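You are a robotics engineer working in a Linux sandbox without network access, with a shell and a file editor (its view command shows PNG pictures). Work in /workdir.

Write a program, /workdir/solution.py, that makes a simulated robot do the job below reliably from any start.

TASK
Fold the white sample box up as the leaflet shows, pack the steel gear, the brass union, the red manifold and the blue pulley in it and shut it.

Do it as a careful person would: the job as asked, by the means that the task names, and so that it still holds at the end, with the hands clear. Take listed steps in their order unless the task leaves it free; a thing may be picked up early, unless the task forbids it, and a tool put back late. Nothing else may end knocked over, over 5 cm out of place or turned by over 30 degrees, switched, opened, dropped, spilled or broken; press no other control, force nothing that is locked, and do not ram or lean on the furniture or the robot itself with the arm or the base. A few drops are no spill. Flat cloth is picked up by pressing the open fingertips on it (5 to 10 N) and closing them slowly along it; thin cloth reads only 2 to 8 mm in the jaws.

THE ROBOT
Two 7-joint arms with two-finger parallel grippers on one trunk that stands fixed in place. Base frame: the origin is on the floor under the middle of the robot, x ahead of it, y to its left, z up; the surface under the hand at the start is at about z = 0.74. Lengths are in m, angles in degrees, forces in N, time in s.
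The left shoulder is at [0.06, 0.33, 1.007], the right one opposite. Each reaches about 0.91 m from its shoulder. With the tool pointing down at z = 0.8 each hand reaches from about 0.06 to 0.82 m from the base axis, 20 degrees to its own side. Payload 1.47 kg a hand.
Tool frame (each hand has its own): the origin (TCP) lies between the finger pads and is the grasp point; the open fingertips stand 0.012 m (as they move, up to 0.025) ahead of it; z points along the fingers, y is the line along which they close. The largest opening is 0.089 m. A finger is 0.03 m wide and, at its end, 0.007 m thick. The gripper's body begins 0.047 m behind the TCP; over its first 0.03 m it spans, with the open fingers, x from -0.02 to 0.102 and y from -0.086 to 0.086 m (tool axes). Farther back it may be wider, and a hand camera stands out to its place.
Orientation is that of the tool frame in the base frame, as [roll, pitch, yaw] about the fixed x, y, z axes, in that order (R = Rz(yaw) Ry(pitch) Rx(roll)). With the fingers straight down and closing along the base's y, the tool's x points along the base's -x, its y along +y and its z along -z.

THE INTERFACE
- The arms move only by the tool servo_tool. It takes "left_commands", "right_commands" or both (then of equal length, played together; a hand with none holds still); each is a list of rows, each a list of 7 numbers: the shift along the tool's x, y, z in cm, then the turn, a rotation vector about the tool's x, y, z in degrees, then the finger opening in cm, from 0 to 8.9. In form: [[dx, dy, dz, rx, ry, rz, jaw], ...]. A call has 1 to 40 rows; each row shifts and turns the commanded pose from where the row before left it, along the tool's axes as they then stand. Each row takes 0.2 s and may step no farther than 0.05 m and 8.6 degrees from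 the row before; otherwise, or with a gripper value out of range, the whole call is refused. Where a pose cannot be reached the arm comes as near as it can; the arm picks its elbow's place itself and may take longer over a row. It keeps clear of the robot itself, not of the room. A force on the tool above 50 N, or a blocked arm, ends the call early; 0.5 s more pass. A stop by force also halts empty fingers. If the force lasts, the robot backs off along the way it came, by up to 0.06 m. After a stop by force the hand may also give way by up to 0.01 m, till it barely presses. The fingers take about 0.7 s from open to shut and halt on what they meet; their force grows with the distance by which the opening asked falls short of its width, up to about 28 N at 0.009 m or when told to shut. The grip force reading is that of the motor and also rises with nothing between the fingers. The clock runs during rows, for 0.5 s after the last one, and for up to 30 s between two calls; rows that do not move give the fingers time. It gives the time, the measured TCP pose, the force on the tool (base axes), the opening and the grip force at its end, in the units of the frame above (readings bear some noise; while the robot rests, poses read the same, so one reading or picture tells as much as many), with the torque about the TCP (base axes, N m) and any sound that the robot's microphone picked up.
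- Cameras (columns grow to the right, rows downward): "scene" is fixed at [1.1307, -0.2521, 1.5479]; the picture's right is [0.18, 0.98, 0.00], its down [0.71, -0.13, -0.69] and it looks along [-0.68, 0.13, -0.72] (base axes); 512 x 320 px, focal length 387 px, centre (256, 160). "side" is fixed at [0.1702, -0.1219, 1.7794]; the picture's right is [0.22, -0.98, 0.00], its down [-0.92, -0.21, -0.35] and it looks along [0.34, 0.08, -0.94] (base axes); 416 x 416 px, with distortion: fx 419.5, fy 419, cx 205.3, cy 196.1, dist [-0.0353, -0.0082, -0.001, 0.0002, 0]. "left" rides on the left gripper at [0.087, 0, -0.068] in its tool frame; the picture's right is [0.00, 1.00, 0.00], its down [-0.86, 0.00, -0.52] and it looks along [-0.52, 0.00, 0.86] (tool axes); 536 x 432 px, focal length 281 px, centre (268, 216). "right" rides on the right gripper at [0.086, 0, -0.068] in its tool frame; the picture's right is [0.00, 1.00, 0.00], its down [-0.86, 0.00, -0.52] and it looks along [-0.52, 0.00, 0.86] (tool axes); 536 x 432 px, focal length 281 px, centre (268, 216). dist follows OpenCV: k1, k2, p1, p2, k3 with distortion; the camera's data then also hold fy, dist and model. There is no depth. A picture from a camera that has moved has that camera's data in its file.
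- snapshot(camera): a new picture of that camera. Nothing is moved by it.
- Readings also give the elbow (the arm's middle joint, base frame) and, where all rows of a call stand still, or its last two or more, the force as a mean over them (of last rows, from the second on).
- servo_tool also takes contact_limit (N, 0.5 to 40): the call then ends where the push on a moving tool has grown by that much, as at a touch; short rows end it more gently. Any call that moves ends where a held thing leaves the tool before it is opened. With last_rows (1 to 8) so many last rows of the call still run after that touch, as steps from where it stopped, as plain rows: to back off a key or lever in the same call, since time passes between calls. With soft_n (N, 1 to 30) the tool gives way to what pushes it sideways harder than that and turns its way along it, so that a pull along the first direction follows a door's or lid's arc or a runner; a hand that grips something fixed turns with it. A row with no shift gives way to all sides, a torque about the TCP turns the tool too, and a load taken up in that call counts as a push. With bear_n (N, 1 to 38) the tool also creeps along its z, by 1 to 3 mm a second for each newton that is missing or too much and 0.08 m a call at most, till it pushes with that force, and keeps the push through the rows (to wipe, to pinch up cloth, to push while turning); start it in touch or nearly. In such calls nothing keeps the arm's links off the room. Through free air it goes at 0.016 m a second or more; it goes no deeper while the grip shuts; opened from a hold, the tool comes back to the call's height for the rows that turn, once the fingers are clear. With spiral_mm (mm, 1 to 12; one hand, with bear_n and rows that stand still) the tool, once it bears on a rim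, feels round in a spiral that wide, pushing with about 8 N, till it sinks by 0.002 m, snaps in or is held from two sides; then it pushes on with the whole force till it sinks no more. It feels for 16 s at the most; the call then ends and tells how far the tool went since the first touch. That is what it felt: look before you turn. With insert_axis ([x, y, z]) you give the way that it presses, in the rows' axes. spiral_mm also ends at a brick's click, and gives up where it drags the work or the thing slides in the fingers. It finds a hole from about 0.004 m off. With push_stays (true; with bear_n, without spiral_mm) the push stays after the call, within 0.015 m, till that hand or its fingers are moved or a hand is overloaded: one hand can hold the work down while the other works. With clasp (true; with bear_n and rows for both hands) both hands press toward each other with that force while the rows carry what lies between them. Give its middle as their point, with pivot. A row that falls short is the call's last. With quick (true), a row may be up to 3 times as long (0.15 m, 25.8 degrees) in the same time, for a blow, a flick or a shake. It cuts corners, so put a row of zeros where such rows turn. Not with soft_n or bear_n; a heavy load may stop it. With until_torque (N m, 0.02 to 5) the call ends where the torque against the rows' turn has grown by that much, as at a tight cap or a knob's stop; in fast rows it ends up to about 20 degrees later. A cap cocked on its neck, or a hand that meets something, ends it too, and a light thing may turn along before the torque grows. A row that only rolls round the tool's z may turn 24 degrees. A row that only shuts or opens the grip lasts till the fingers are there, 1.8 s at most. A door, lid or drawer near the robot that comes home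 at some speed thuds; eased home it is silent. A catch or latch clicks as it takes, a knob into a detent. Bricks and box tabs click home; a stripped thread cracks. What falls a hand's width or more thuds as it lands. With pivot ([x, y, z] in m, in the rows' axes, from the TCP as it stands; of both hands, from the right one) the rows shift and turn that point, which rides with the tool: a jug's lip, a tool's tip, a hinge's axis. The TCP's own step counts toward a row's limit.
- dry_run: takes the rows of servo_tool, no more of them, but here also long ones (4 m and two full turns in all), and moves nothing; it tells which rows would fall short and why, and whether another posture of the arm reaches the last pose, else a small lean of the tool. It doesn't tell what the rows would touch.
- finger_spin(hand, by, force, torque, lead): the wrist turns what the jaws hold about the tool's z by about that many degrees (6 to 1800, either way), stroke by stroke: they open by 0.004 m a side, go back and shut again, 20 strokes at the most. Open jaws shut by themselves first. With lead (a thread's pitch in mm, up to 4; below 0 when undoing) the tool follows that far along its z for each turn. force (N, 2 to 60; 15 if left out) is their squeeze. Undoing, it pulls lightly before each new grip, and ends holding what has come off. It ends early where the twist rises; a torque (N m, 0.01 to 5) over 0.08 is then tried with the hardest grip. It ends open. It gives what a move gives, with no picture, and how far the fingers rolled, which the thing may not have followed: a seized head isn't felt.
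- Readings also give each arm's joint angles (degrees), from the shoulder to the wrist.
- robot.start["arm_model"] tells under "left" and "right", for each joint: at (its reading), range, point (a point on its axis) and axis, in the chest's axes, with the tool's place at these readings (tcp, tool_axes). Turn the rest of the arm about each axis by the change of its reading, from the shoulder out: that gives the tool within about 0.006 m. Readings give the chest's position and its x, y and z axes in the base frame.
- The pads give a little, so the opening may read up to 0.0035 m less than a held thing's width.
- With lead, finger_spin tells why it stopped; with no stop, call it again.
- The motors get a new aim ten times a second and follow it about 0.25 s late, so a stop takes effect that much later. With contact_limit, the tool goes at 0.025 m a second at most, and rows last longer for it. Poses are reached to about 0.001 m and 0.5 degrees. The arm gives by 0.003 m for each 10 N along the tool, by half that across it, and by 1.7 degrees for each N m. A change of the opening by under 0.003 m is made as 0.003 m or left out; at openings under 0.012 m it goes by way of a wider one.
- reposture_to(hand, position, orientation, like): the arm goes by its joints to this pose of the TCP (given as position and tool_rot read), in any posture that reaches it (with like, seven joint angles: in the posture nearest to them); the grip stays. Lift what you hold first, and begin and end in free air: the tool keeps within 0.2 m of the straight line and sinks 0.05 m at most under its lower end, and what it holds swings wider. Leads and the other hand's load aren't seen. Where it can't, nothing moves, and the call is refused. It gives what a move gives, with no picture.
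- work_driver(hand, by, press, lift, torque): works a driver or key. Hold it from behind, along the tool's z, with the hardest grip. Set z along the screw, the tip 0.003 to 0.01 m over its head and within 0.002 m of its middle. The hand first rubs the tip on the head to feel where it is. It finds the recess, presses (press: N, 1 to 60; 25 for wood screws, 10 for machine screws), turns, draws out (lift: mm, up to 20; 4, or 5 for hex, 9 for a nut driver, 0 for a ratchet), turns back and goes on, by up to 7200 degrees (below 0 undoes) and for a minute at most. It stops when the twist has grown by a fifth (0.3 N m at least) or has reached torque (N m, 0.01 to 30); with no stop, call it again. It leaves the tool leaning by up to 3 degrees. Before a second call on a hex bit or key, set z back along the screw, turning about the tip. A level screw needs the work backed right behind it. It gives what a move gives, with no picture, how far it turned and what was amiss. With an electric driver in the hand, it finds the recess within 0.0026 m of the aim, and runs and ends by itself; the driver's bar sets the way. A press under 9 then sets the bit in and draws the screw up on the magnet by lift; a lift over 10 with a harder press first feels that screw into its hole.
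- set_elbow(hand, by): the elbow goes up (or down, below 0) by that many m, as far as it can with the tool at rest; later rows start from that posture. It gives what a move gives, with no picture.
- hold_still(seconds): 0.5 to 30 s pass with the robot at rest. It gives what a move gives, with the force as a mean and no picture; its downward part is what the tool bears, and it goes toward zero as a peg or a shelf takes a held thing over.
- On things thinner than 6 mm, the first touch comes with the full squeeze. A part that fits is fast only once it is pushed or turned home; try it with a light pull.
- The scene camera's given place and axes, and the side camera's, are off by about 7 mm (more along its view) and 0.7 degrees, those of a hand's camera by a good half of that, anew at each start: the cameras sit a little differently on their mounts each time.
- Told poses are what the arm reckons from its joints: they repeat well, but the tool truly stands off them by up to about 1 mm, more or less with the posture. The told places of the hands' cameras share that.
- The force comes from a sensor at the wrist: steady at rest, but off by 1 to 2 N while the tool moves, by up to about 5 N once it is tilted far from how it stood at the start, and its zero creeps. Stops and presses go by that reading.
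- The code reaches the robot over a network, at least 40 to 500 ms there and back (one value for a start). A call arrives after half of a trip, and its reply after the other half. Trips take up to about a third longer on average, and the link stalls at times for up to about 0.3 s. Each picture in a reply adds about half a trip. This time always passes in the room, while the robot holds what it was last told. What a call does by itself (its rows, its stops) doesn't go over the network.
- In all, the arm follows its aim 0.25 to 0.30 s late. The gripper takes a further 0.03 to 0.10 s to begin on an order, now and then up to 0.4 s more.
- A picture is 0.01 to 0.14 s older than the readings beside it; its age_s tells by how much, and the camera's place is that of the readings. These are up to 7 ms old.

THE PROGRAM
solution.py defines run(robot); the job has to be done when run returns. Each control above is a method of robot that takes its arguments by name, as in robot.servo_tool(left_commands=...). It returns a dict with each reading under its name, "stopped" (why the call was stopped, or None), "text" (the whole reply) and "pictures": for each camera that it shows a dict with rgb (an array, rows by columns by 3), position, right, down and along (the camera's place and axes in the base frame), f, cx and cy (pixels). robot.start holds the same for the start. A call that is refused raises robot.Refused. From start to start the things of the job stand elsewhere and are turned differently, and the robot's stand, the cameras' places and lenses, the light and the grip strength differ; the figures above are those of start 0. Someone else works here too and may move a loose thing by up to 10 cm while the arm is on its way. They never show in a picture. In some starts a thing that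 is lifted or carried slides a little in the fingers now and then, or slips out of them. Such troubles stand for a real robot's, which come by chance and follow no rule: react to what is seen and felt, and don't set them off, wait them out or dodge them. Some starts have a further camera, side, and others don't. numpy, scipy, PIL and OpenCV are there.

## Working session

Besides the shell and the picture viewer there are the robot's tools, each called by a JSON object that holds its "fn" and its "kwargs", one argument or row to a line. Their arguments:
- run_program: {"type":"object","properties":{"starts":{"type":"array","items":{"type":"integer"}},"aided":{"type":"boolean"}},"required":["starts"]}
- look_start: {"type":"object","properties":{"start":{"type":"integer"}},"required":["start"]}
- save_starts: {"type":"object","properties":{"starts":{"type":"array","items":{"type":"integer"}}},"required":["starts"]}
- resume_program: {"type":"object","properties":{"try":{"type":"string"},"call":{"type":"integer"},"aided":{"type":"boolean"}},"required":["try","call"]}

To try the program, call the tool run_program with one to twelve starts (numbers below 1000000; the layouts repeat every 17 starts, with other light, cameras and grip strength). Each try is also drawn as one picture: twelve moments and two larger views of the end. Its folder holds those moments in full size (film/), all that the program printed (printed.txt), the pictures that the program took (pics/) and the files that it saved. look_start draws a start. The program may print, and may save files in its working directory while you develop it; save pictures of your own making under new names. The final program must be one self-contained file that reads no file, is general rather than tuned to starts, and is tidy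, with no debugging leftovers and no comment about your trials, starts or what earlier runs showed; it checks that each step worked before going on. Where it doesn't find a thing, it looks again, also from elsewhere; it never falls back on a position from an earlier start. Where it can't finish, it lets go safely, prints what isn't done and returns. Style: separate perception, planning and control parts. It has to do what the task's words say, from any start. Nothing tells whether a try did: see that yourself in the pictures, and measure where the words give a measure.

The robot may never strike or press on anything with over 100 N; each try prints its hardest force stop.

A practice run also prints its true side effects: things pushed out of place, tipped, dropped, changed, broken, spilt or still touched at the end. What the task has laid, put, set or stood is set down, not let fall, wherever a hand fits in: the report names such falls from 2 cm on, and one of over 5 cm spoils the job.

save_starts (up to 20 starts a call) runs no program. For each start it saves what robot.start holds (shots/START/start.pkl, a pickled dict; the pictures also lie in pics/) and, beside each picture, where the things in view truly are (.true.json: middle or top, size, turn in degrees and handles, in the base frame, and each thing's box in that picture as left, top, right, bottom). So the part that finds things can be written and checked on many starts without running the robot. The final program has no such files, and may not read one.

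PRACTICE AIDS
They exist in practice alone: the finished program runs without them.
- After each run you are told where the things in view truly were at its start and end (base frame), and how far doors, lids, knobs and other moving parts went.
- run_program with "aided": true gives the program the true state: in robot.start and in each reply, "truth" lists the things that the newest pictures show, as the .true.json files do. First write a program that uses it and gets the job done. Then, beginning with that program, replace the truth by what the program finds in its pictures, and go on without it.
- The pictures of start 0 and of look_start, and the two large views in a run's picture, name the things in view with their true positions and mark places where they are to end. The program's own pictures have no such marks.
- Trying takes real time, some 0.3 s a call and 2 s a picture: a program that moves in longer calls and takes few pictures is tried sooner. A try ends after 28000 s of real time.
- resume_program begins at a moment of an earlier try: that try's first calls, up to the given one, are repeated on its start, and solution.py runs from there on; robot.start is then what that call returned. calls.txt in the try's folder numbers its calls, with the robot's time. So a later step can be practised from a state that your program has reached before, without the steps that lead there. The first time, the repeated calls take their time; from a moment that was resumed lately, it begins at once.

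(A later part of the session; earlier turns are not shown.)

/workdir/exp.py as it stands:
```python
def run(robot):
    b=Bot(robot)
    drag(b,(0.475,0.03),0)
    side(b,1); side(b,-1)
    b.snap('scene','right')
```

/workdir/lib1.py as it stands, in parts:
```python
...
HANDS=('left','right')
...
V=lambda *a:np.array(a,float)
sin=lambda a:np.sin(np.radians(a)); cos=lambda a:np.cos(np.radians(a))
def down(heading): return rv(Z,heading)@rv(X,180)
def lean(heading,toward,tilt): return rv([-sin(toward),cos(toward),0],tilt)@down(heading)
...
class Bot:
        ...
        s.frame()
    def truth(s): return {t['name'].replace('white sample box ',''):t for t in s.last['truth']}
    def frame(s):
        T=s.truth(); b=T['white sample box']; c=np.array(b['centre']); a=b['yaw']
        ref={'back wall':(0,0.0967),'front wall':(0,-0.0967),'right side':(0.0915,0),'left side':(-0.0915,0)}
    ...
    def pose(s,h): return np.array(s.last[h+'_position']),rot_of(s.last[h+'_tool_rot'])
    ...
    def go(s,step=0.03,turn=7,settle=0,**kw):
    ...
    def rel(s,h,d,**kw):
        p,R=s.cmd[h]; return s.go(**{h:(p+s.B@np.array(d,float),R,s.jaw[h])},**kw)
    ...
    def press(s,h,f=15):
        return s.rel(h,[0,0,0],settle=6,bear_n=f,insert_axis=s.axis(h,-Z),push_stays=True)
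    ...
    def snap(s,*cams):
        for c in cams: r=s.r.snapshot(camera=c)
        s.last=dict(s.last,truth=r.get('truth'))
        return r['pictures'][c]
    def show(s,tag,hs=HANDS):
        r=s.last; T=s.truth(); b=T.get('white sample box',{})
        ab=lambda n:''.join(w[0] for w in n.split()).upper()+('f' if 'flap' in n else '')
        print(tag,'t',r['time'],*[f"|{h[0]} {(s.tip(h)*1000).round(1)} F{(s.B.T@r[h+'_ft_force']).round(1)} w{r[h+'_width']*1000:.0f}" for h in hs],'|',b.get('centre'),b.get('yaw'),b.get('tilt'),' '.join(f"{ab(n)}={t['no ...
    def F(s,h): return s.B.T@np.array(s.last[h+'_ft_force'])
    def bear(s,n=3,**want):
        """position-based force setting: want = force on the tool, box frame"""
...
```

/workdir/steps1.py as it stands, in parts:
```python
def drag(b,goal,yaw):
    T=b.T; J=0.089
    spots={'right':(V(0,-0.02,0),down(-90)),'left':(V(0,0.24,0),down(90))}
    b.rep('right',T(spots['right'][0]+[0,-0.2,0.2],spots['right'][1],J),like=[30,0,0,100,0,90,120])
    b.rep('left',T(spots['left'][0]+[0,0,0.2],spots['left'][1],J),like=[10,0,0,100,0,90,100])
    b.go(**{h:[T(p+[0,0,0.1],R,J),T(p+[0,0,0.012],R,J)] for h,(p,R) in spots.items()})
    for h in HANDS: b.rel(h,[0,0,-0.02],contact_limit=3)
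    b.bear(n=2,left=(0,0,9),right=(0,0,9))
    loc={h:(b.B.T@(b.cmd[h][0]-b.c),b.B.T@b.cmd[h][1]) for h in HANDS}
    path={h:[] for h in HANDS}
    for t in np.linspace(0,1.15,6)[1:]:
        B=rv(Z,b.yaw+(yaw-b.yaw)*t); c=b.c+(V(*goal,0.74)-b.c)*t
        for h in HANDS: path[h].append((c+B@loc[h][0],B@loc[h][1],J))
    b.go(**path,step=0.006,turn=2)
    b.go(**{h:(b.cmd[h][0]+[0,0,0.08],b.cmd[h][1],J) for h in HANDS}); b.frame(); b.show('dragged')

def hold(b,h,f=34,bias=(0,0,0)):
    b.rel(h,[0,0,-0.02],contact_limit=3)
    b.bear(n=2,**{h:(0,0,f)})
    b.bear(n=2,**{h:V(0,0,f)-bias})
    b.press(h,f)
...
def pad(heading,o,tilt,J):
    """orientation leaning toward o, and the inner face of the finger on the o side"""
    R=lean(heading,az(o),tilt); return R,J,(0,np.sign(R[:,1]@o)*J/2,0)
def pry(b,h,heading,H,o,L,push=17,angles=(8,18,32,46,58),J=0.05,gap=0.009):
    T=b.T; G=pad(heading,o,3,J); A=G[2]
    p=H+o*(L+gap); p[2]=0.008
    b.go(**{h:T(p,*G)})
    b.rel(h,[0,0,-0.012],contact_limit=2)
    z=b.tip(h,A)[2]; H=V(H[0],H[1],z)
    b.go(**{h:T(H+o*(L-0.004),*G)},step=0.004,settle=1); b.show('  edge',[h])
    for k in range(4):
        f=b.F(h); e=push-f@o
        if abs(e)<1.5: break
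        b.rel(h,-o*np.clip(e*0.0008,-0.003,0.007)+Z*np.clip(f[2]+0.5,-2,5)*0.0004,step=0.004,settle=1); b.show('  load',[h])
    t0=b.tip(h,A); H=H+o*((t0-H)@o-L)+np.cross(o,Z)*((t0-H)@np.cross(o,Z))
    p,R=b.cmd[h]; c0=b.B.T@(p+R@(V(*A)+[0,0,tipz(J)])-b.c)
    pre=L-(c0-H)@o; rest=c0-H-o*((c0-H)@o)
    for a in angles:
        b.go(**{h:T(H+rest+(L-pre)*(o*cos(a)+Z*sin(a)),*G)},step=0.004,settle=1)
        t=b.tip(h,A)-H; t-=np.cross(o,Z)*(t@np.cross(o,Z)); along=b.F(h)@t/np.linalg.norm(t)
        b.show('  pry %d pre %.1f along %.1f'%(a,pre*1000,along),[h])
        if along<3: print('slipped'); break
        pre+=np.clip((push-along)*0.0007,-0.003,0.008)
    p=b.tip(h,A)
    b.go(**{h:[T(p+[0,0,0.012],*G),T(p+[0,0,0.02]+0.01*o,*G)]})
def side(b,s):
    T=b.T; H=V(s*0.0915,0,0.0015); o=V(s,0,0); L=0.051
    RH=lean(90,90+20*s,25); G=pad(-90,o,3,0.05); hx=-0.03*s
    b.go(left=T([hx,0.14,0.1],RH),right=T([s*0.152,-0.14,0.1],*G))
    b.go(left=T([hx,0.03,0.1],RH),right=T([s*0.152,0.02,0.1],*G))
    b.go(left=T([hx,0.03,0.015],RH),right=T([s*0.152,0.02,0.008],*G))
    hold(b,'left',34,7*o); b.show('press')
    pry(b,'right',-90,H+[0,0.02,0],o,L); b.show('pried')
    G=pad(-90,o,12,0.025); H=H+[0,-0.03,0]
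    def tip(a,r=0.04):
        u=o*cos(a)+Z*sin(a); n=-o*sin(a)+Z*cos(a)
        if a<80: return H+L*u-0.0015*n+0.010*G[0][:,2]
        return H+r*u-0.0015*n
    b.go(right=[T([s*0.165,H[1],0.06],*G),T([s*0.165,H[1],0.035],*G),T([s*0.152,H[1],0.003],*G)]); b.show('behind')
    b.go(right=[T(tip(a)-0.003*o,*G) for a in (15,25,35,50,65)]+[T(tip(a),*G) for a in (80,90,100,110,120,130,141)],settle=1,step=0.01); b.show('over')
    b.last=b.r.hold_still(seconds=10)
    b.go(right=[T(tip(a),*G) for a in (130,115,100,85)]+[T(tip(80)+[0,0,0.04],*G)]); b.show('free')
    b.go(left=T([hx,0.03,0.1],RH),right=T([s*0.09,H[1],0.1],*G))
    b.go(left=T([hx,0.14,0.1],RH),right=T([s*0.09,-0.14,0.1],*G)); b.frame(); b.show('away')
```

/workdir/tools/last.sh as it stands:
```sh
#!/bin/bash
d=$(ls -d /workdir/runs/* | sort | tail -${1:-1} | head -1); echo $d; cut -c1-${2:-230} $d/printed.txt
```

{"fn": "run_program", "kwargs": {
  "starts": [0],
  "aided": true
}}

```text
start 0: the program ran to its end; ended at 119 s after 59 calls; force stops 0; side effects: none; picture: runs/019_start0/film.png
truly, at the start (base frame, m): white sample box middle [0.447, 0.0, 0.741], turned -10.0 degrees; steel gear middle [0.616, -0.354, 0.748], turned -10.0 degrees; white sample box inside top [0.447, 0.002, 0.743], turned -10.0 degrees; brass union middle [0.467, -0.336, 0.751], turned -12.0 degrees; red manifold middle [0.684, -0.426, 0.749], turned 4.0 degrees; blue pulley middle [0.608, -0.245, 0.749], turned -15.0 degrees; white sample box back wall middle [0.467, 0.121, 0.741], turned to -0.0 degrees (shut 90.0, open 0.0); white sample box right side middle [0.562, -0.02, 0.741], turned to 0.0 degrees (shut 90.0, open 0.0); white sample box left side middle [0.331, 0.02, 0.741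], turned to 0.0 degrees (shut 90.0, open 0.0); white sample box front wall middle [0.426, -0.12, 0.741], turned to -0.0 degrees (shut 90.0, open 0.0); white sample box right back ear middle [0.583, 0.1, 0.741], turned to 0.0 degrees (shut 90.0, open 0.0); white sample box left back ear middle [0.352, 0.14, 0.741], turned to 0.0 degrees (shut 90.0, open 0.0); white sample box wall top middle [0.421, -0.149, 0.741], turned to -0.0 degrees (shut 90.0, open 0.0); white sample box right front ear middle [0.541, -0.14, 0.741], turned to -0.0 degrees (shut 90.0, open 0.0); white sample box left front ear middle [0.311, -0.1, 0.741], turned to -0.0 degrees (shut 90.0, open 0.0); white sample box inner wall middle [0.416, -0.177, 0.741], turned to -0.0 degrees (shut 90.0, open 0.0)
truly, at the end (base frame, m): white sample box middle [0.465, 0.033, 0.742], turned -3.0 degrees; steel gear middle [0.616, -0.354, 0.748], turned -10.0 degrees; white sample box inside top [0.465, 0.034, 0.743], turned -3.0 degrees; brass union middle [0.467, -0.336, 0.751], turned -12.0 degrees; red manifold middle [0.684, -0.426, 0.749], turned 4.0 degrees; blue pulley middle [0.608, -0.245, 0.749], turned -15.0 degrees; white sample box right back ear middle [0.568, 0.149, 0.767], turned to 0.0 degrees (shut 90.0, open 0.0); white sample box back wall middle [0.471, 0.155, 0.742], turned to 0.0 degrees (shut 90.0, open 0.0); white sample box left front ear middle [0.342, -0.084, 0.742], turned to 0.0 degrees (shut 90.0, open 0.0); white sample box lid middle [0.477, 0.272, 0.742], turned to -0.0 degrees (shut 90.0, open 0.0); white sample box wall top middle [0.457, -0.118, 0.742], turned to -0.0 degrees (shut 90.0, open 0.0); white sample box front wall middle [0.459, -0.089, 0.742], turned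 to 0.0 degrees (shut 90.0, open 0.0); white sample box inner wall middle [0.456, -0.147, 0.742], turned to -0.0 degrees (shut 90.0, open 0.0); white sample box right lid wing middle [0.585, 0.27, 0.742], turned to 0.0 degrees (shut 90.0, open 0.0); white sample box left back ear middle [0.355, 0.16, 0.742], turned to 0.0 degrees (shut 90.0, open 0.0); white sample box right side middle [0.561, 0.028, 0.767], turned to 79.1 degrees (shut 90.0, open 0.0)
truly, parts that move: white sample box back wall turns from 90 (shut) to 0 (open) degrees: -0 at the start, -0 to -0 on the way, 0 at the end; white sample box right side turns from 90 (shut) to 0 (open) degrees: 0 at the start, 0 to 133.9 on the way, 79.1 at the end; white sample box left side turns from 90 (shut) to 0 (open) degrees: 0 at the start, 0 to 3.2 on the way, 0 at the end; white sample box front wall turns from 90 (shut) to 0 (open) degrees: -0 at the start, -0 to -0 on the way, 0 at the end; white sample box right back ear turns from 90 (shut) to 0 (open) degrees: 0 at the start, 0 to 0 on the way, 0 at the end; white sample box left back ear turns from 90 (shut) to 0 (open) degrees: 0 at the start, 0 to 0 on the way, 0 at the end; white sample box wall top turns from 90 (shut) to 0 (open) degrees: -0 at the start, -0 to -0 on the way, -0 at the end; white sample box right front ear turns from 90 (shut) to 0 (open) degrees: -0 at the start, -0 to -0 on the way, 0 at the end
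 t 44.5 |r [111.4  17.9  17.7] F[15.6  1.6  0. ] w53 | [0.472, 0.028, 0.741] -3.0 0 RS=20 
  pry 32 pre 15.0 along 14.1 t 46.1 |r [106.7  17.9  27.1] F[14.7 -0.1  3. ] w53 | [0.472, 0.028, 0.741] -3.0 0 RS=32 
  pry 46 pre 17.0 along 14.7 t 47.6 |r [100.   18.   35.7] F[14.  -0.7  6.6] w53 | [0.472, 0.028, 0.741] -3.0 0 RS=44 
  pry 58 pre 18.7 along 15.4 t 48.9 |r [94.6 18.2 40.8] F[13.5 -1.6  9.1] w53 | [0.472, 0.028, 0.741] -3.0 0 RS=52 
pried t 50.1 |l [-30.6  29.    8.4] F[-8.5 -0.1 33.9] w0 |r [105.2  18.1  61. ] F[ 0.2 -0.2  0. ] w50 | [0.472, 0.028, 0.741] -3.0 0 RS=23 
behind t 52.0 |l [-30.6  29.    8.4] F[-8.4  0.1 34.4] w0 |r [141.1 -29.7   6.6] F[0.3 0.8 2.2] w25 | [0.472, 0.028, 0.741] -3.0 0 RS=10 
over t 56.0 |l [-30.3  28.9   8.4] F[-8.3 -0.3 33.7] w0 |r [ 51.3 -29.2  33.5] F[ 2.5 -0.   3.2] w25 | [0.472, 0.028, 0.741] -3.0 0 RS=132 
free t 69.4 |l [-29.8  28.8   8.7] F[-7. -0. 33.] w0 |r [ 88.6 -29.8  82.1] F[-0.1  0.2  0. ] w25 | [0.473, 0.028, 0.741] -3.0 0 RS=79 
away t 72.6 |l [-33.  140.8  84.7] F[-0.2 -0.1 -0.1] w0 |r [  84.5 -140.5  101.1] F[-0.3  0.4  0. ] w25 | [0.471, 0.031, 0.742] -3.0 0 RS=79 
press t 86.9 |l [29.4 32.5  8.5] F[ 2.4  0.5 33.7] w0 |r [-126.3   20.     8.2] F[ 0.1  0.1 -0.3] w50 | [0.473, 0.031, 0.741] -3.0 0 RS=79 
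  edge t 91.0 |r [-115.1   19.     1.4] F[-3.4 -1.5  1.2] w51 | [0.473, 0.031, 0.741] -3.0 0 RS=79 
  load t 92.3 |r [-114.5   19.3    1.2] F[-11.   -1.7   2. ] w52 | [0.473, 0.031, 0.741] -3.0 0 RS=79 
  load t 93.7 |r [-113.8   19.3    1.4] F[-16.4  -3.5   2.7] w53 | [0.473, 0.031, 0.741] -3.0 0 RS=79 
  pry 8 pre 12.0 along 2.4 t 95.2 |r [-114.4   19.2    3.8] F[-2.4 -0.  -0.7] w50 | [0.473, 0.031, 0.741] -3.0 0 LS=3 RS=79 STOP stopped in row 3 (right hand): the held thing left the tool; the comma
slipped
pried t 97.1 |l [29.8 32.6  8.5] F[ 3.2  0.9 33.7] w0 |r [-122.3   19.9   24.4] F[ 0.1  0.1 -0.3] w50 | [0.473, 0.031, 0.741] -3.0 0 LS=1 RS=79 
behind t 99.1 |l [29.7 32.6  8.5] F[ 3.3  0.3 33.5] w0 |r [-137.6  -28.9    5.2] F[ 0.4  0.2 -0.3] w25 | [0.473, 0.031, 0.741] -3.0 0 LS=1 RS=79 
over t 103.0 |l [29.6 32.6  8.5] F[ 3.2  0.6 33.7] w0 |r [-47.  -29.3  30.2] F[ 0.3  0.  -0.4] w25 | [0.473, 0.031, 0.741] -3.0 0 RS=79 
free t 115.6 |l [29.4 32.5  8.5] F[ 2.9  0.6 33.6] w0 |r [-86.5 -28.9  82.5] F[ 0.3  0.1 -0.5] w25 | [0.473, 0.031, 0.741] -3.0 0 RS=79 
away t 118.7 |l [ 25.9 140.3  79.2] F[0.1 0.1 0.2] w0 |r [ -70.5 -139.7  102. ] F[ 0.2 -0.1 -0.2] w25 | [0.465, 0.033, 0.742] -3.0 0 RS=79
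```

```bash
cd /workdir && tools/last.sh | head -16
```

```text
/workdir/runs/019_start0
dragged t 20.1 |l [ -9.2 244.1  79.1] F[-0.   0.2 -0.4] w89 |r [  6.7 -16.1  78.6] F[ 0.2  0.2 -0.1] w89 | [0.473, 0.029, 0.742] -2.0 0  
press t 35.2 |l [-30.2  29.5   8.5] F[-7.7  0.9 33.7] w0 |r [126.   19.5   9.7] F[-0.1 -0.2 -0.1] w50 | [0.473, 0.029, 0.741] -2.0 0  
  edge t 39.4 |r [117.   20.    1.9] F[ 5.1  1.  -0.7] w51 | [0.473, 0.029, 0.741] -2.0 0 RS=1 
  load t 40.7 |r [115.8  19.6   5.4] F[12.8  3.6 -0.2] w52 | [0.473, 0.029, 0.741] -2.0 0 RS=5 
  load t 41.9 |r [114.8  18.7   6.7] F[15.8  3.  -0.7] w53 | [0.473, 0.029, 0.741] -2.0 0 RS=6 
  pry 8 pre 11.7 along 14.7 t 43.2 |r [113.8  18.2  11.1] F[15.2  2.9 -1.2] w53 | [0.472, 0.028, 0.741] -3.0 0 RS=12 
  pry 18 pre 13.3 along 14.6 t 44.5 |r [111.4  17.9  17.7] F[15.6  1.6  0. ] w53 | [0.472, 0.028, 0.741] -3.0 0 RS=20 
  pry 32 pre 15.0 along 14.1 t 46.1 |r [106.7  17.9  27.1] F[14.7 -0.1  3. ] w53 | [0.472, 0.028, 0.741] -3.0 0 RS=32 
  pry 46 pre 17.0 along 14.7 t 47.6 |r [100.   18.   35.7] F[14.  -0.7  6.6] w53 | [0.472, 0.028, 0.741] -3.0 0 RS=44 
  pry 58 pre 18.7 along 15.4 t 48.9 |r [94.6 18.2 40.8] F[13.5 -1.6  9.1] w53 | [0.472, 0.028, 0.741] -3.0 0 RS=52 
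pried t 50.1 |l [-30.6  29.    8.4] F[-8.5 -0.1 33.9] w0 |r [105.2  18.1  61. ] F[ 0.2 -0.2  0. ] w50 | [0.472, 0.028, 0.741] -3.0 0 RS=23 
behind t 52.0 |l [-30.6  29.    8.4] F[-8.4  0.1 34.4] w0 |r [141.1 -29.7   6.6] F[0.3 0.8 2.2] w25 | [0.472, 0.028, 0.741] -3.0 0 RS=10 
over t 56.0 |l [-30.3  28.9   8.4] F[-8.3 -0.3 33.7] w0 |r [ 51.3 -29.2  33.5] F[ 2.5 -0.   3.2] w25 | [0.472, 0.028, 0.741] -3.0 0 RS=132 
free t 69.4 |l [-29.8  28.8   8.7] F[-7. -0. 33.] w0 |r [ 88.6 -29.8  82.1] F[-0.1  0.2  0. ] w25 | [0.473, 0.028, 0.741] -3.0 0 RS=79 
away t 72.6 |l [-33.  140.8  84.7] F[-0.2 -0.1 -0.1] w0 |r [  84.5 -140.5  101.1] F[-0.3  0.4  0. ] w25 | [0.471, 0.031, 0.742] -3.0 0 RS=79 
```

```bash
cd /workdir && python3 - <<'EOF'
s=open('steps1.py').read()
s=s.replace('''    b.rel(h,[0,0,-0.02],contact_limit=3)
    b.bear(n=2,**{h:(0,0,f)})
    b.bear(n=2,**{h:V(0,0,f)-bias})
    b.press(h,f)
''','''    b.rel(h,[0,0,-0.02],contact_limit=3); b.touch=b.cmd[h]
    b.bear(n=2,**{h:(0,0,f)})
    b.bear(n=2,**{h:V(0,0,f)-bias})
    c=b.cmd[h]; b.press(h,f); b.cmd[h]=c
def unhold(b,h,up=0.09):
    b.bear(n=1,**{h:(0,0,b.F(h)[2])})
    p,R=b.touch; q=b.pose(h)[0]
    b.go(**{h:[(q+[0,0,0.002],R,b.jaw[h]),(q+[0,0,up],R,b.jaw[h])]}); b.cmd[h]=b.pose(h)
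''')
s=s.replace("G=pad(heading,o,3,J)","G=pad(heading,o,5.5,J)")
s=s.replace('''    G=pad(-90,o,12,0.025); H=H+[0,-0.03,0]
''','''    G=pad(-90,o,12,0.025); G5=pad(-90,o,12,0.05); H=H+[0,-0.03,0]
''')
s=s.replace('''[T([s*0.165,H[1],0.06],*G),T([s*0.165,H[1],0.035],*G),T([s*0.152,H[1],0.003],*G)]''','''[T([s*0.155,H[1],0.06],*G5),T([s*0.152,H[1],0.003],*G5)]''')
s=s.replace("[T(tip(a)-0.003*o,*G) for a in (15,25,35,50,65)]","[T(tip(a)-0.003*o,*G5) for a in (15,25,35,50,65)]")
s=s.replace("    b.go(left=T([hx,0.03,0.1],RH),right=T([s*0.09,H[1],0.1],*G))\n","    unhold(b,'left')\n")
open('steps1.py','w').write(s)
EOF
cat >> steps1.py <<'EOF'
def ear(b,h,sx,sy,top=165,lean_=10):
    """sweep one ear with shut fingers"""
    T=b.T; z=0.024; H=V(sx*(0.0915+z*np.tan(np.radians(lean_))),sy*0.0932,z)
    def at(a,r=0.036):
        u=V(-sx*sin(a),sy*cos(a),0); n=V(sx*cos(a),sy*sin(a),0)
        return H+r*u+n*0.0125
    base=90*sy
    def R(a): return down(base+sx*sy*(a-90)*0+sx*sy*(a if a<90 else a)-(0))
    return at,R
EOF
cat lib1.py steps1.py exp.py > solution.py
```

```text
(no output)
```

{"fn": "run_program", "kwargs": {
  "starts": [0],
  "aided": true
}}

```text
start 0: the program ran to its end; ended at 127 s after 66 calls; force stops 0; side effects: none; picture: runs/020_start0/film.png
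truly, at the start (base frame, m): white sample box middle [0.447, 0.0, 0.741], turned -10.0 degrees; steel gear middle [0.616, -0.354, 0.748], turned -10.0 degrees; white sample box inside top [0.447, 0.002, 0.743], turned -10.0 degrees; brass union middle [0.467, -0.336, 0.751], turned -12.0 degrees; red manifold middle [0.684, -0.426, 0.749], turned 4.0 degrees; blue pulley middle [0.608, -0.245, 0.749], turned -15.0 degrees; white sample box back wall middle [0.467, 0.121, 0.741], turned to -0.0 degrees (shut 90.0, open 0.0); white sample box right side middle [0.562, -0.02, 0.741], turned to 0.0 degrees (shut 90.0, open 0.0); white sample box left side middle [0.331, 0.02, 0.741], turned to 0.0 degrees (shut 90.0, open 0.0); white sample box front wall middle [0.426, -0.12, 0.741], turned to -0.0 degrees (shut 90.0, open 0.0); white sample box right back ear middle [0.583, 0.1, 0.741], turned to 0.0 degrees (shut 90.0, open 0.0); white sample box left back ear middle [0.352, 0.14, 0.741], turned to 0.0 degrees (shut 90.0, open 0.0); white sample box wall top middle [0.421, -0.149, 0.741], turned to -0.0 degrees (shut 90.0, open 0.0); white sample box right front ear middle [0.541, -0.14, 0.741], turned to -0.0 degrees (shut 90.0, open 0.0); white sample box left front ear middle [0.311, -0.1, 0.741], turned to -0.0 degrees (shut 90.0, open 0.0); white sample box inner wall middle [0.416, -0.177, 0.741], turned to -0.0 degrees (shut 90.0, open 0.0)
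truly, at the end (base frame, m): white sample box middle [0.474, 0.028, 0.742], turned -3.0 degrees; steel gear middle [0.616, -0.354, 0.748], turned -10.0 degrees; white sample box inside top [0.474, 0.03, 0.743], turned -3.0 degrees; brass union middle [0.467, -0.336, 0.751], turned -12.0 degrees; red manifold middle [0.684, -0.426, 0.749], turned 4.0 degrees; blue pulley middle [0.608, -0.245, 0.749], turned -15.0 degrees; white sample box left front ear middle [0.371, -0.09, 0.766], turned to 0.0 degrees (shut 90.0, open 0.0); white sample box right back ear middle [0.575, 0.146, 0.767], turned to 0.0 degrees (shut 90.0, open 0.0); white sample box back wall middle [0.479, 0.151, 0.741], turned to -0.0 degrees (shut 90.0, open 0.0); white sample box lid middle [0.484, 0.267, 0.741], turned to 0.0 degrees (shut 90.0, open 0.0); white sample box wall top middle [0.467, -0.123, 0.742], turned to -0.0 degrees (shut 90.0, open 0.0); white sample box front wall middle [0.468, -0.094, 0.742], turned to 0.1 degrees (shut 90.0, open 0.0); white sample box inner wall middle [0.466, -0.151, 0.742], turned to -0.0 degrees (shut 90.0, open 0.0); white sample box left back ear middle [0.382, 0.154, 0.766], turned to 0.0 degrees (shut 90.0, open 0.0); white sample box right lid wing middle [0.591, 0.266, 0.742], turned to 0.0 degrees (shut 90.0, open 0.0); white sample box left side middle [0.377, 0.033, 0.767], turned to 77.4 degrees (shut 90.0, open 0.0)
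truly, parts that move: white sample box back wall turns from 90 (shut) to 0 (open) degrees: -0 at the start, -0 to -0 on the way, -0 at the end; white sample box right side turns from 90 (shut) to 0 (open) degrees: 0 at the start, 0 to 133.8 on the way, 79.1 at the end; white sample box left side turns from 90 (shut) to 0 (open) degrees: 0 at the start, 0 to 131.1 on the way, 77.4 at the end; white sample box front wall turns from 90 (shut) to 0 (open) degrees: -0 at the start, -0 to 0.1 on the way, 0.1 at the end; white sample box right back ear turns from 90 (shut) to 0 (open) degrees: 0 at the start, 0 to 0 on the way, 0 at the end; white sample box left back ear turns from 90 (shut) to 0 (open) degrees: 0 at the start, 0 to 0 on the way, 0 at the end; white sample box wall top turns from 90 (shut) to 0 (open) degrees: -0 at the start, -0 to -0 on the way, -0 at the end; white sample box right front ear turns from 90 (shut) to 0 (open) degrees: -0 at the start, -0 to -0 on the way, -0 at the end
1.6  29.4   8.6] F[-8.4 -0.1 34.1] w0 |r [105.3  17.3  61.6] F[-0.1  0.1  0.1] w50 | [0.472, 0.028, 0.741] -3.0 0 RS=22 
behind t 52.0 |l [-31.5  29.4   8.6] F[-8.3 -0.1 34.3] w0 |r [128.1 -29.4   8.1] F[0.1 0.3 0.3] w50 | [0.472, 0.028, 0.741] -3.0 0 RS=22 
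over t 55.9 |l [-31.3  29.4   8.7] F[-7.5 -0.6 33.3] w0 |r [ 51.3 -29.7  33.3] F[ 2.2 -0.1  3.7] w26 | [0.472, 0.028, 0.741] -3.0 0 RS=132 
free t 68.5 |l [-30.6  29.4   8.7] F[-6.5 -0.8 32.1] w0 |r [ 88.2 -30.1  82.6] F[-0.2  0.1 -0.4] w25 | [0.473, 0.028, 0.741] -3.0 0 RS=79 
away t 72.8 |l [-31.  139.4  99.5] F[0.1 0.2 0.1] w0 |r [  83.3 -137.4  101.9] F[-0.2  0.3 -0.1] w25 | [0.471, 0.029, 0.742] -3.0 0 RS=79 
press t 87.7 |l [30.6 28.7  8.4] F[ 1.9  1.1 34.5] w0 |r [-127.1   20.9    9.8] F[ 0.  -0.1 -0.2] w50 | [0.473, 0.028, 0.741] -3.0 0 RS=79 
  edge t 91.9 |r [-115.1   20.2    3. ] F[-3.1  0.9  0. ] w50 | [0.473, 0.028, 0.741] -3.0 0 RS=79 
  load t 93.3 |r [-114.    20.1    2.9] F[-10.1   0.4   2.2] w52 | [0.473, 0.028, 0.741] -3.0 0 RS=79 
  load t 95.2 |r [-113.    20.3    2.4] F[-16.3  -1.    2. ] w53 | [0.473, 0.028, 0.741] -3.0 0 RS=79 
  pry 8 pre 11.9 along 15.3 t 96.5 |r [-112.7   20.3    6.7] F[-15.4  -0.2  -0.8] w53 | [0.474, 0.028, 0.741] -3.0 0 LS=5 RS=79 
  pry 18 pre 13.2 along 15.7 t 97.8 |r [-110.6   19.7   12.3] F[-16.2  -1.4  -1.1] w53 | [0.475, 0.028, 0.741] -3.0 0 LS=11 RS=79 
  pry 32 pre 14.1 along 17.5 t 99.4 |r [-106.8   19.6   21.1] F[-18.3  -2.5   1.7] w54 | [0.476, 0.028, 0.741] -3.0 0 LS=22 RS=79 
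  pry 46 pre 13.7 along 19.6 t 100.9 |r [-101.5   19.8   30.2] F[-19.4  -4.6   6.6] w54 | [0.476, 0.028, 0.741] -3.0 0 LS=34 RS=79 
  pry 58 pre 11.9 along 18.3 t 102.5 |r [-93.5  20.3  39.6] F[-16.3  -5.   10.3] w54 | [0.476, 0.028, 0.741] -3.0 0 LS=47 RS=79 
pried t 103.6 |l [33.  28.9  8.6] F[ 5.5  0.3 34.2] w0 |r [-103.6   19.5   60.4] F[ 0.1  0.  -0.4] w50 | [0.476, 0.028, 0.741] -3.0 0 LS=20 RS=79 
behind t 105.2 |l [33.  28.9  8.6] F[ 5.8 -0.4 33.2] w0 |r [-128.   -30.8    8.4] F[ 0.1 -0.1 -0.2] w50 | [0.476, 0.028, 0.741] -3.0 0 LS=20 RS=79 
over t 109.1 |l [32.8 28.9  8.6] F[ 5.8  0.  33.7] w0 |r [-49.3 -28.8  34.3] F[-1.8  0.2  4.1] w25 | [0.476, 0.028, 0.741] -3.0 0 LS=130 RS=79 
free t 121.8 |l [32.5 28.9  8.6] F[ 5.   0.3 34.3] w0 |r [-88.6 -29.8  83.6] F[ 0.2  0.  -0.4] w24 | [0.476, 0.028, 0.741] -2.0 0 LS=78 RS=79 
away t 126.1 |l [ 27.4 140.3 100.1] F[-0.   0.1  0.2] w0 |r [ -81.3 -140.3  102.6] F[ 0.1 -0.1 -0.3] w24 | [0.474, 0.028, 0.742] -3.0 0 LS=77
```

```bash
cd /workdir && python3 - <<'EOF'
s=open('steps1.py').read()
s=s[:s.index('def ear(b,h')]
s+='''
def ear(b,h,sx,sy,tops=(160,)):
    """sweep one ear with shut fingers"""
    T=b.T; z=0.016; H=V(sx*0.0945,sy*0.0932,z); R=down(90*sy)
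    def at(a,gap=0.0):
        u=V(-sx*sin(a),sy*cos(a),0); n=V(sx*cos(a),sy*sin(a),0)
        sup=0.0015+abs(n[0])*(0.0125 if a<90 else 0.009)+abs(n[1])*0.015
        r=0.044 if a<40 or a>130 else 0.038
        return T(H+r*u+n*(sup+gap),R,0.0)
    p=at(0,0.018)
    b.go(**{h:[(p[0]+[0,0,0.07],*p[1:]),p]})
    a0=0
    for top in tops:
        b.go(**{h:[at(a) for a in list(range(a0,top,15))+[top]]},step=0.01,settle=1); b.show('  ear %d'%top,[h])
        a0=top-85
        b.go(**{h:[at(a) for a in range(top,a0-1,-17)]},step=0.01,settle=1); b.show('  back',[h])
    b.rel(h,[0,0,0.07]); b.show('  up',[h])
def ears(b,sy,tops):
    T=b.T; h,g=('right','left') if sy<0 else ('left','right')
    RH=lean(-90*sy,-90*sy,22)
    b.go(**{g:T([0,-sy*0.04,0.1],RH),h:T([0.12,sy*0.14,0.1],down(90*sy))})
    b.go(**{g:T([0,-sy*0.04,0.015],RH)}); hold(b,g,15)
    for sx in (1,-1): ear(b,h,sx,sy,tops)
    unhold(b,g)
    b.go(**{g:T([0,-sy*0.14,0.1],RH),h:T([0,sy*0.14,0.1],down(90*sy))}); b.frame()
'''
open('steps1.py','w').write(s)
s=open('lib1.py').read()
s=s.replace("for n,t in sorted(T.items()) if abs(t.get('now',0))>0.5)","for n,t in sorted(T.items()) if abs(t.get('now',0))>0.5)")
s=s.replace("def truth(s): return {t['name'].replace('white sample box ',''):t for t in s.last['truth']}",
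"""def truth(s):
        s.seen=dict(getattr(s,'seen',{}),**{t['name'].replace('white sample box ',''):t for t in s.last['truth']})
        return {t['name'].replace('white sample box ',''):t for t in s.last['truth']}""")
s=s.replace("""for n,t in sorted(T.items()) if abs""","""for n,t in sorted(s.seen.items()) if abs""")
s=s.replace("""f"{ab(n)}={t['now']:.0f}" for""","""f"{ab(n)}{'=' if n in T else '~'}{t['now']:.0f}" for""")
open('lib1.py','w').write(s)
EOF
cat > exp.py <<'EOF'
def run(robot):
    b=Bot(robot)
    ears(b,-1,(140,155,170))
    b.snap('scene','right')
EOF
cat lib1.py steps1.py exp.py > solution.py; tail -3 runs/020_start0/calls.txt
```

```text
64 126.1 s servo_tool
65 126.3 s snapshot
66 126.5 s snapshot
```

{"fn": "resume_program", "kwargs": {
  "try": "runs/020_start0",
  "call": 64,
  "aided": true
}}

```text
start 0: the program ran to its end; ended at 194 s after 29 calls; force stops 0; side effects: none; picture: runs/021_start0/film.png
truly, at the start (base frame, m): white sample box middle [0.447, 0.0, 0.741], turned -10.0 degrees; steel gear middle [0.616, -0.354, 0.748], turned -10.0 degrees; white sample box inside top [0.447, 0.002, 0.743], turned -10.0 degrees; brass union middle [0.467, -0.336, 0.751], turned -12.0 degrees; red manifold middle [0.684, -0.426, 0.749], turned 4.0 degrees; blue pulley middle [0.608, -0.245, 0.749], turned -15.0 degrees; white sample box back wall middle [0.467, 0.121, 0.741], turned to -0.0 degrees (shut 90.0, open 0.0); white sample box right side middle [0.562, -0.02, 0.741], turned to 0.0 degrees (shut 90.0, open 0.0); white sample box left side middle [0.331, 0.02, 0.741], turned to 0.0 degrees (shut 90.0, open 0.0); white sample box front wall middle [0.426, -0.12, 0.741], turned to -0.0 degrees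 (shut 90.0, open 0.0); white sample box right back ear middle [0.583, 0.1, 0.741], turned to 0.0 degrees (shut 90.0, open 0.0); white sample box left back ear middle [0.352, 0.14, 0.741], turned to 0.0 degrees (shut 90.0, open 0.0); white sample box wall top middle [0.421, -0.149, 0.741], turned to -0.0 degrees (shut 90.0, open 0.0); white sample box right front ear middle [0.541, -0.14, 0.741], turned to -0.0 degrees (shut 90.0, open 0.0); white sample box left front ear middle [0.311, -0.1, 0.741], turned to -0.0 degrees (shut 90.0, open 0.0); white sample box inner wall middle [0.416, -0.177, 0.741], turned to -0.0 degrees (shut 90.0, open 0.0)
truly, at the end (base frame, m): white sample box middle [0.474, 0.028, 0.742], turned -3.0 degrees; steel gear middle [0.616, -0.354, 0.748], turned -10.0 degrees; white sample box inside top [0.474, 0.03, 0.743], turned -3.0 degrees; brass union middle [0.467, -0.336, 0.751], turned -12.0 degrees; red manifold middle [0.684, -0.426, 0.749], turned 4.0 degrees; blue pulley middle [0.608, -0.245, 0.749], turned -15.0 degrees; white sample box wall top middle [0.468, -0.123, 0.742], turned to -0.0 degrees (shut 90.0, open 0.0); white sample box left front ear middle [0.398, -0.061, 0.775], turned to 91.1 degrees (shut 90.0, open 0.0); white sample box front wall middle [0.469, -0.094, 0.742], turned to 0.1 degrees (shut 90.0, open 0.0); white sample box back wall middle [0.48, 0.15, 0.741], turned to -0.0 degrees (shut 90.0, open 0.0); white sample box right front ear middle [0.542, -0.069, 0.775], turned to 89.0 degrees (shut 90.0, open 0.0); white sample box inner wall middle [0.466, -0.151, 0.742], turned to -0.0 degrees (shut 90.0, open 0.0); white sample box right back ear middle [0.579, 0.145, 0.766], turned to 0.0 degrees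 (shut 90.0, open 0.0); white sample box left back ear middle [0.38, 0.154, 0.766], turned to 0.0 degrees (shut 90.0, open 0.0); white sample box lid middle [0.485, 0.267, 0.741], turned to 0.0 degrees (shut 90.0, open 0.0); white sample box left lid wing middle [0.378, 0.275, 0.742], turned to 0.0 degrees (shut 90.0, open 0.0)
truly, parts that move: white sample box back wall turns from 90 (shut) to 0 (open) degrees: -0 at the start, -0 to -0 on the way, -0 at the end; white sample box right side turns from 90 (shut) to 0 (open) degrees: 0 at the start, 0 to 133.8 on the way, 72 at the end; white sample box left side turns from 90 (shut) to 0 (open) degrees: 0 at the start, 0 to 131.1 on the way, 71 at the end; white sample box front wall turns from 90 (shut) to 0 (open) degrees: -0 at the start, -0 to 0.1 on the way, 0.1 at the end; white sample box right back ear turns from 90 (shut) to 0 (open) degrees: 0 at the start, 0 to 0 on the way, 0 at the end; white sample box left back ear turns from 90 (shut) to 0 (open) degrees: 0 at the start, 0 to 0 on the way, 0 at the end; white sample box wall top turns from 90 (shut) to 0 (open) degrees: -0 at the start, -0 to -0 on the way, -0 at the end; white sample box right front ear turns from 90 (shut) to 0 (open) degrees: -0 at the start, -0 to 166.4 on the way, 89 at the end
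  ear 140 t 143.8 |r [ 52.2 -71.   15.4] F[-0.5 -0.  -0.1] w0 | [0.475, 0.028, 0.741] -3.0 0 LS=77 RFE=137 RS=78 
  back t 146.9 |r [  76.  -132.5   15.9] F[-0.1  0.2 -0.4] w0 | [0.475, 0.028, 0.741] -3.0 0 LS=77 RFE=72 RS=77 
  ear 155 t 150.7 |r [ 61.1 -60.1  15.6] F[-0.4 -0.3 -0.3] w0 | [0.475, 0.028, 0.741] -3.0 0 LS=77 RFE=151 RS=76 
  back t 153.8 |r [  65.9 -124.9   16.4] F[-0.1  0.1 -0.2] w0 | [0.475, 0.028, 0.741] -3.0 0 LS=77 RFE=80 RS=76 
  ear 170 t 157.7 |r [ 74.  -52.2  15.8] F[-0.6  0.1 -0.1] w0 | [0.475, 0.028, 0.741] -3.0 0 LS=77 RFE=166 RS=72 
  back t 160.8 |r [  58. -114.   16.] F[ 0.1  0.1 -0.2] w0 | [0.475, 0.028, 0.741] -3.0 0 LS=77 RFE=89 RS=72 
  up t 162.3 |r [  58.3 -114.2   86. ] F[-0.   0.3 -0.3] w0 | [0.475, 0.028, 0.741] -3.0 0 LS=77 RFE=89 RS=72 
  ear 140 t 169.8 |r [-52.4 -71.2  15.5] F[ 0.3 -0.5  0. ] w0 | [0.475, 0.028, 0.741] -3.0 0 LFE=140 LS=77 RFE=89 RS=72 
  back t 172.9 |r [ -74.7 -132.4   16. ] F[ 0.   0.  -0.2] w0 | [0.475, 0.028, 0.741] -3.0 0 LFE=73 LS=76 RFE=89 RS=72 
  ear 155 t 176.7 |r [-60.9 -60.6  15.8] F[ 0.4 -0.2  0.2] w0 | [0.475, 0.028, 0.741] -3.0 0 LFE=153 LS=74 RFE=89 RS=72 
  back t 179.8 |r [ -65.5 -125.6   15.9] F[ 0.1  0.1 -0.4] w0 | [0.475, 0.028, 0.741] -3.0 0 LFE=81 LS=74 RFE=89 RS=72 
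  ear 170 t 183.9 |r [-74.  -52.9  15.8] F[0.4 0.2 0. ] w0 | [0.475, 0.028, 0.741] -3.0 0 LFE=169 LS=71 RFE=89 RS=72 
  back t 187.0 |r [ -58.7 -115.2   15.6] F[0. 0. 0.] w0 | [0.475, 0.028, 0.741] -3.0 0 LFE=91 LS=71 RFE=89 RS=72 
  up t 189.3 |r [ -58.4 -114.5   85.6] F[ 0.   0.  -0.3] w0 | [0.475, 0.028, 0.741] -3.0 0 LFE=91 LS=71 RFE=89 RS=72
```

```bash
cd /workdir && cat > exp.py <<'EOF'
def run(robot):
    b=Bot(robot); T=b.T
    ears(b,1,(168,))
    o=-Y; H=V(0,-0.0965,0.0015); RH=lean(90,90,22); G=pad(0,o,5.5,0.05)
    b.go(left=T([0,0.05,0.1],RH),right=T([0,-0.21,0.1],*G))
    b.go(left=T([0,0.05,0.015],RH),right=T([0,-0.212,0.012],*G)); hold(b,'left',34,4*o); b.show('held')
    pry(b,'right',0,H,o,0.1065,push=11,angles=(4,10,18,28,40,52,64,76)); b.show('pried')
    b.snap('scene','left')
EOF
cat lib1.py steps1.py exp.py > solution.py; tail -3 runs/021_start0/calls.txt
```

```text
91 193.5 s servo_tool
92 193.6 s snapshot
93 193.9 s snapshot
```

{"fn": "resume_program", "kwargs": {
  "try": "runs/021_start0",
  "call": 91,
  "aided": true
}}

```text
start 0: the program ran to its end; ended at 261 s after 39 calls; force stops 0; side effects: sample box is still touched; picture: runs/022_start0/film.png
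truly, at the start (base frame, m): white sample box middle [0.447, 0.0, 0.741], turned -10.0 degrees; steel gear middle [0.616, -0.354, 0.748], turned -10.0 degrees; white sample box inside top [0.447, 0.002, 0.743], turned -10.0 degrees; brass union middle [0.467, -0.336, 0.751], turned -12.0 degrees; red manifold middle [0.684, -0.426, 0.749], turned 4.0 degrees; blue pulley middle [0.608, -0.245, 0.749], turned -15.0 degrees; white sample box back wall middle [0.467, 0.121, 0.741], turned to -0.0 degrees (shut 90.0, open 0.0); white sample box right side middle [0.562, -0.02, 0.741], turned to 0.0 degrees (shut 90.0, open 0.0); white sample box left side middle [0.331, 0.02, 0.741], turned to 0.0 degrees (shut 90.0, open 0.0); white sample box front wall middle [0.426, -0.12, 0.741], turned to -0.0 degrees (shut 90.0, open 0.0); white sample box right back ear middle [0.583, 0.1, 0.741], turned to 0.0 degrees (shut 90.0, open 0.0); white sample box left back ear middle [0.352, 0.14, 0.741], turned to 0.0 degrees (shut 90.0, open 0.0); white sample box wall top middle [0.421, -0.149, 0.741], turned to -0.0 degrees (shut 90.0, open 0.0); white sample box right front ear middle [0.541, -0.14, 0.741], turned to -0.0 degrees (shut 90.0, open 0.0); white sample box left front ear middle [0.311, -0.1, 0.741], turned to -0.0 degrees (shut 90.0, open 0.0); white sample box inner wall middle [0.416, -0.177, 0.741], turned to -0.0 degrees (shut 90.0, open 0.0)
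truly, at the end (base frame, m): white sample box middle [0.477, 0.028, 0.741], turned -3.0 degrees; steel gear middle [0.616, -0.354, 0.748], turned -10.0 degrees; white sample box inside top [0.477, 0.03, 0.743], turned -3.0 degrees; brass union middle [0.467, -0.336, 0.751], turned -12.0 degrees; red manifold middle [0.684, -0.426, 0.749], turned 4.0 degrees; blue pulley middle [0.608, -0.245, 0.749], turned -15.0 degrees; white sample box back wall middle [0.482, 0.15, 0.742], turned to 0.0 degrees (shut 90.0, open 0.0); white sample box right back ear middle [0.553, 0.119, 0.774], turned to 87.3 degrees (shut 90.0, open 0.0); white sample box left back ear middle [0.407, 0.126, 0.776], turned to 87.0 degrees (shut 90.0, open 0.0); white sample box wall top middle [0.47, -0.123, 0.742], turned to 2.6 degrees (shut 90.0, open 0.0); white sample box inner wall middle [0.469, -0.151, 0.742], turned to -1.5 degrees (shut 90.0, open 0.0); white sample box front wall middle [0.471, -0.094, 0.742], turned to 0.0 degrees (shut 90.0, open 0.0); white sample box right side middle [0.576, 0.023, 0.766], turned to 72.6 degrees (shut 90.0, open 0.0); white sample box left side middle [0.376, 0.033, 0.765], turned to 68.6 degrees (shut 90.0, open 0.0); white sample box left front ear middle [0.399, -0.061, 0.776], turned to 91.1 degrees (shut 90.0, open 0.0); white sample box right front ear middle [0.544, -0.069, 0.775], turned to 88.9 degrees (shut 90.0, open 0.0)
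truly, parts that move: white sample box back wall turns from 90 (shut) to 0 (open) degrees: -0 at the start, -0 to -0 on the way, 0 at the end; white sample box right side turns from 90 (shut) to 0 (open) degrees: 0 at the start, 0 to 79.1 on the way, 72.6 at the end; white sample box left side turns from 90 (shut) to 0 (open) degrees: 0 at the start, 0 to 77.4 on the way, 68.6 at the end; white sample box front wall turns from 90 (shut) to 0 (open) degrees: -0 at the start, -0 to 10.8 on the way, 0 at the end; white sample box right back ear turns from 90 (shut) to 0 (open) degrees: 0 at the start, 0 to 166.5 on the way, 87.3 at the end; white sample box left back ear turns from 90 (shut) to 0 (open) degrees: 0 at the start, 0 to 165.6 on the way, 87 at the end; white sample box wall top turns from 90 (shut) to 0 (open) degrees: -0 at the start, -0 to 18.5 on the way, 2.6 at the end; white sample box right front ear turns from 90 (shut) to 0 (open) degrees: -0 at the start, -0 to 166.4 on the way, 88.9 at the end
  ear 168 t 211.8 |l [73.  52.8 16. ] F[-0.6 -0.3  0.4] w0 | [0.475, 0.029, 0.741] -2.0 0 LFE=91 LS=71 RBE=166 RFE=89 RS=73 
  back t 215.0 |l [ 60.1 115.8  16.2] F[-0.1 -0.2  0.1] w0 | [0.475, 0.029, 0.741] -2.0 0 LFE=91 LS=71 RBE=87 RFE=89 RS=73 
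  up t 216.3 |l [ 58.8 116.2  86. ] F[-0.3  0.1 -0.1] w0 | [0.475, 0.029, 0.741] -2.0 0 LFE=91 LS=71 RBE=87 RFE=89 RS=73 
  ear 168 t 224.4 |l [-71.7  53.3  15.2] F[ 0.4 -0.2  0.1] w0 | [0.475, 0.029, 0.741] -2.0 0 LBE=166 LFE=91 LS=71 RBE=87 RFE=89 RS=73 
  back t 227.5 |l [-58.6 116.1  16.1] F[ 0.2 -0.2  0.1] w0 | [0.475, 0.029, 0.741] -2.0 0 LBE=87 LFE=91 LS=69 RBE=87 RFE=89 RS=73 
  up t 228.8 |l [-59.5 116.2  85.7] F[-0.1 -0.1  0.2] w0 | [0.475, 0.029, 0.741] -2.0 0 LBE=87 LFE=91 LS=69 RBE=87 RFE=89 RS=73 
held t 245.9 |l [ 1.4 50.   8.4] F[-2.   3.4 34.7] w0 |r [  -1.2 -187.5   13.9] F[ 0.  -0.1  0. ] w50 | [0.476, 0.028, 0.741] -3.0 0 LBE=87 LFE=91 LS=69 RBE=87 RFE=89 RS=73 
  edge t 249.9 |r [  -0.6 -178.2    2.6] F[-0.3 -6.7  2. ] w52 | [0.476, 0.028, 0.741] -3.0 0 LBE=87 LFE=91 LS=69 RBE=87 RFE=89 RS=73 
  load t 251.1 |r [  -0.4 -177.7    2.5] F[ -0.7 -10.9   1.4] w52 | [0.477, 0.028, 0.741] -3.0 0 LBE=87 LFE=91 LS=69 RBE=87 RFE=89 RS=73 
  pry 4 pre 7.1 along 10.5 t 252.4 |r [  -0.4 -177.2    9.2] F[ -0.2 -10.5   0.5] w52 | [0.477, 0.028, 0.741] -3.0 0 FW=1 IW=2 LBE=87 LFE=91 LS=69 RBE=87 RFE=89 RS=73 WT=2 
  pry 10 pre 7.4 along 10.0 t 253.9 |r [  -0.2 -175.1   19.7] F[ -1.1 -10.    1.1] w52 | [0.477, 0.028, 0.741] -3.0 0 FW=3 IW=6 LBE=87 LFE=91 LS=69 RBE=87 RFE=89 RS=73 WT=7 
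  pry 18 pre 8.1 along 9.9 t 255.7 |r [  -0.2 -170.2   33.9] F[-1.3 -9.7  2.1] w52 | [0.477, 0.028, 0.741] -3.0 0 FW=6 IW=11 LBE=87 LFE=91 LS=69 RBE=87 RFE=89 RS=73 WT=12 
  pry 28 pre 8.9 along 8.2 t 257.6 |r [   0.2 -161.8   49.2] F[-1.8 -7.9  2.6] w52 | [0.477, 0.028, 0.741] -3.0 0 FW=11 IW=14 LBE=87 LFE=91 LS=69 RBE=87 RFE=89 RS=73 WT=18 
  pry 40 pre 10.8 along -0.1 t 259.7 |r [   0.2 -144.2   65.1] F[-0.   0.2  0.1] w50 | [0.477, 0.028, 0.741] -3.0 0 IW=-2 LBE=87 LFE=91 LS=69 RBE=87 RFE=89 RS=73 WT=3 
slipped
pried t 260.8 |l [ 1.8 50.2  8.3] F[-2.2  4.8 35.4] w0 |r [   0.4 -154.    85. ] F[ 0.1 -0.1  0. ] w50 | [0.477, 0.028, 0.741] -3.0 0 IW=-2 LBE=87 LFE=91 LS=69 RBE=87 RFE=89 RS=73 WT=3
```

```bash
cd /workdir && grep -n "" runs/022_start0/calls.txt | sed -n '108,125p' | tr '\n' ';' && python3 - <<'EOF'
s=open('/workdir/lib1.py').read()
s=s.replace("def show(s,tag,hs=HANDS):","def show(s,tag,hs=HANDS,only=None):")
s=s.replace("if abs(t.get('now',0))>0.5)","if abs(t.get('now',0))>0.5 and ab(n) not in getattr(s,'hide',()))")
open('/workdir/lib1.py','w').write(s)
EOF
cat > exp.py <<'EOF'
def run(robot):
    b=Bot(robot); T=b.T; b.hide=('LBE','RBE')
    o=-Y; H=V(0,-0.151,0.0015); RH=lean(90,90,22); G=pad(0,o,5.5,0.05)
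    b.go(left=T([0,0.05,0.1],RH),right=T([0,-0.21,0.1],*G))
    b.go(left=T([0,0.05,0.015],RH),right=T([0,-0.212,0.012],*G)); hold(b,'left',34,5*o); b.show('held')
    pry(b,'right',0,H,o,0.052,push=15,angles=(8,18,32,46,60,74,88)); b.show('pried')
    b.snap('scene','left')
EOF
cat lib1.py steps1.py exp.py > solution.py
```

```text
108:108 230.0 s servo_tool;109:109 231.5 s servo_tool;110:110 233.0 s servo_tool;111:111 236.6 s servo_tool;112:112 237.9 s servo_tool;113:113 239.2 s servo_tool;114:114 240.3 s servo_tool;115:115 241.5 s servo_tool;116:116 242.6 s servo_tool;117:117 243.8 s servo_tool;118:118 245.9 s servo_tool;119:119 246.8 s servo_tool;120:120 248.2 s servo_tool;121:121 249.9 s servo_tool;122:122 251.1 s servo_tool;123:123 252.4 s servo_tool;124:124 253.9 s servo_tool;125:125 255.7 s servo_tool;
```

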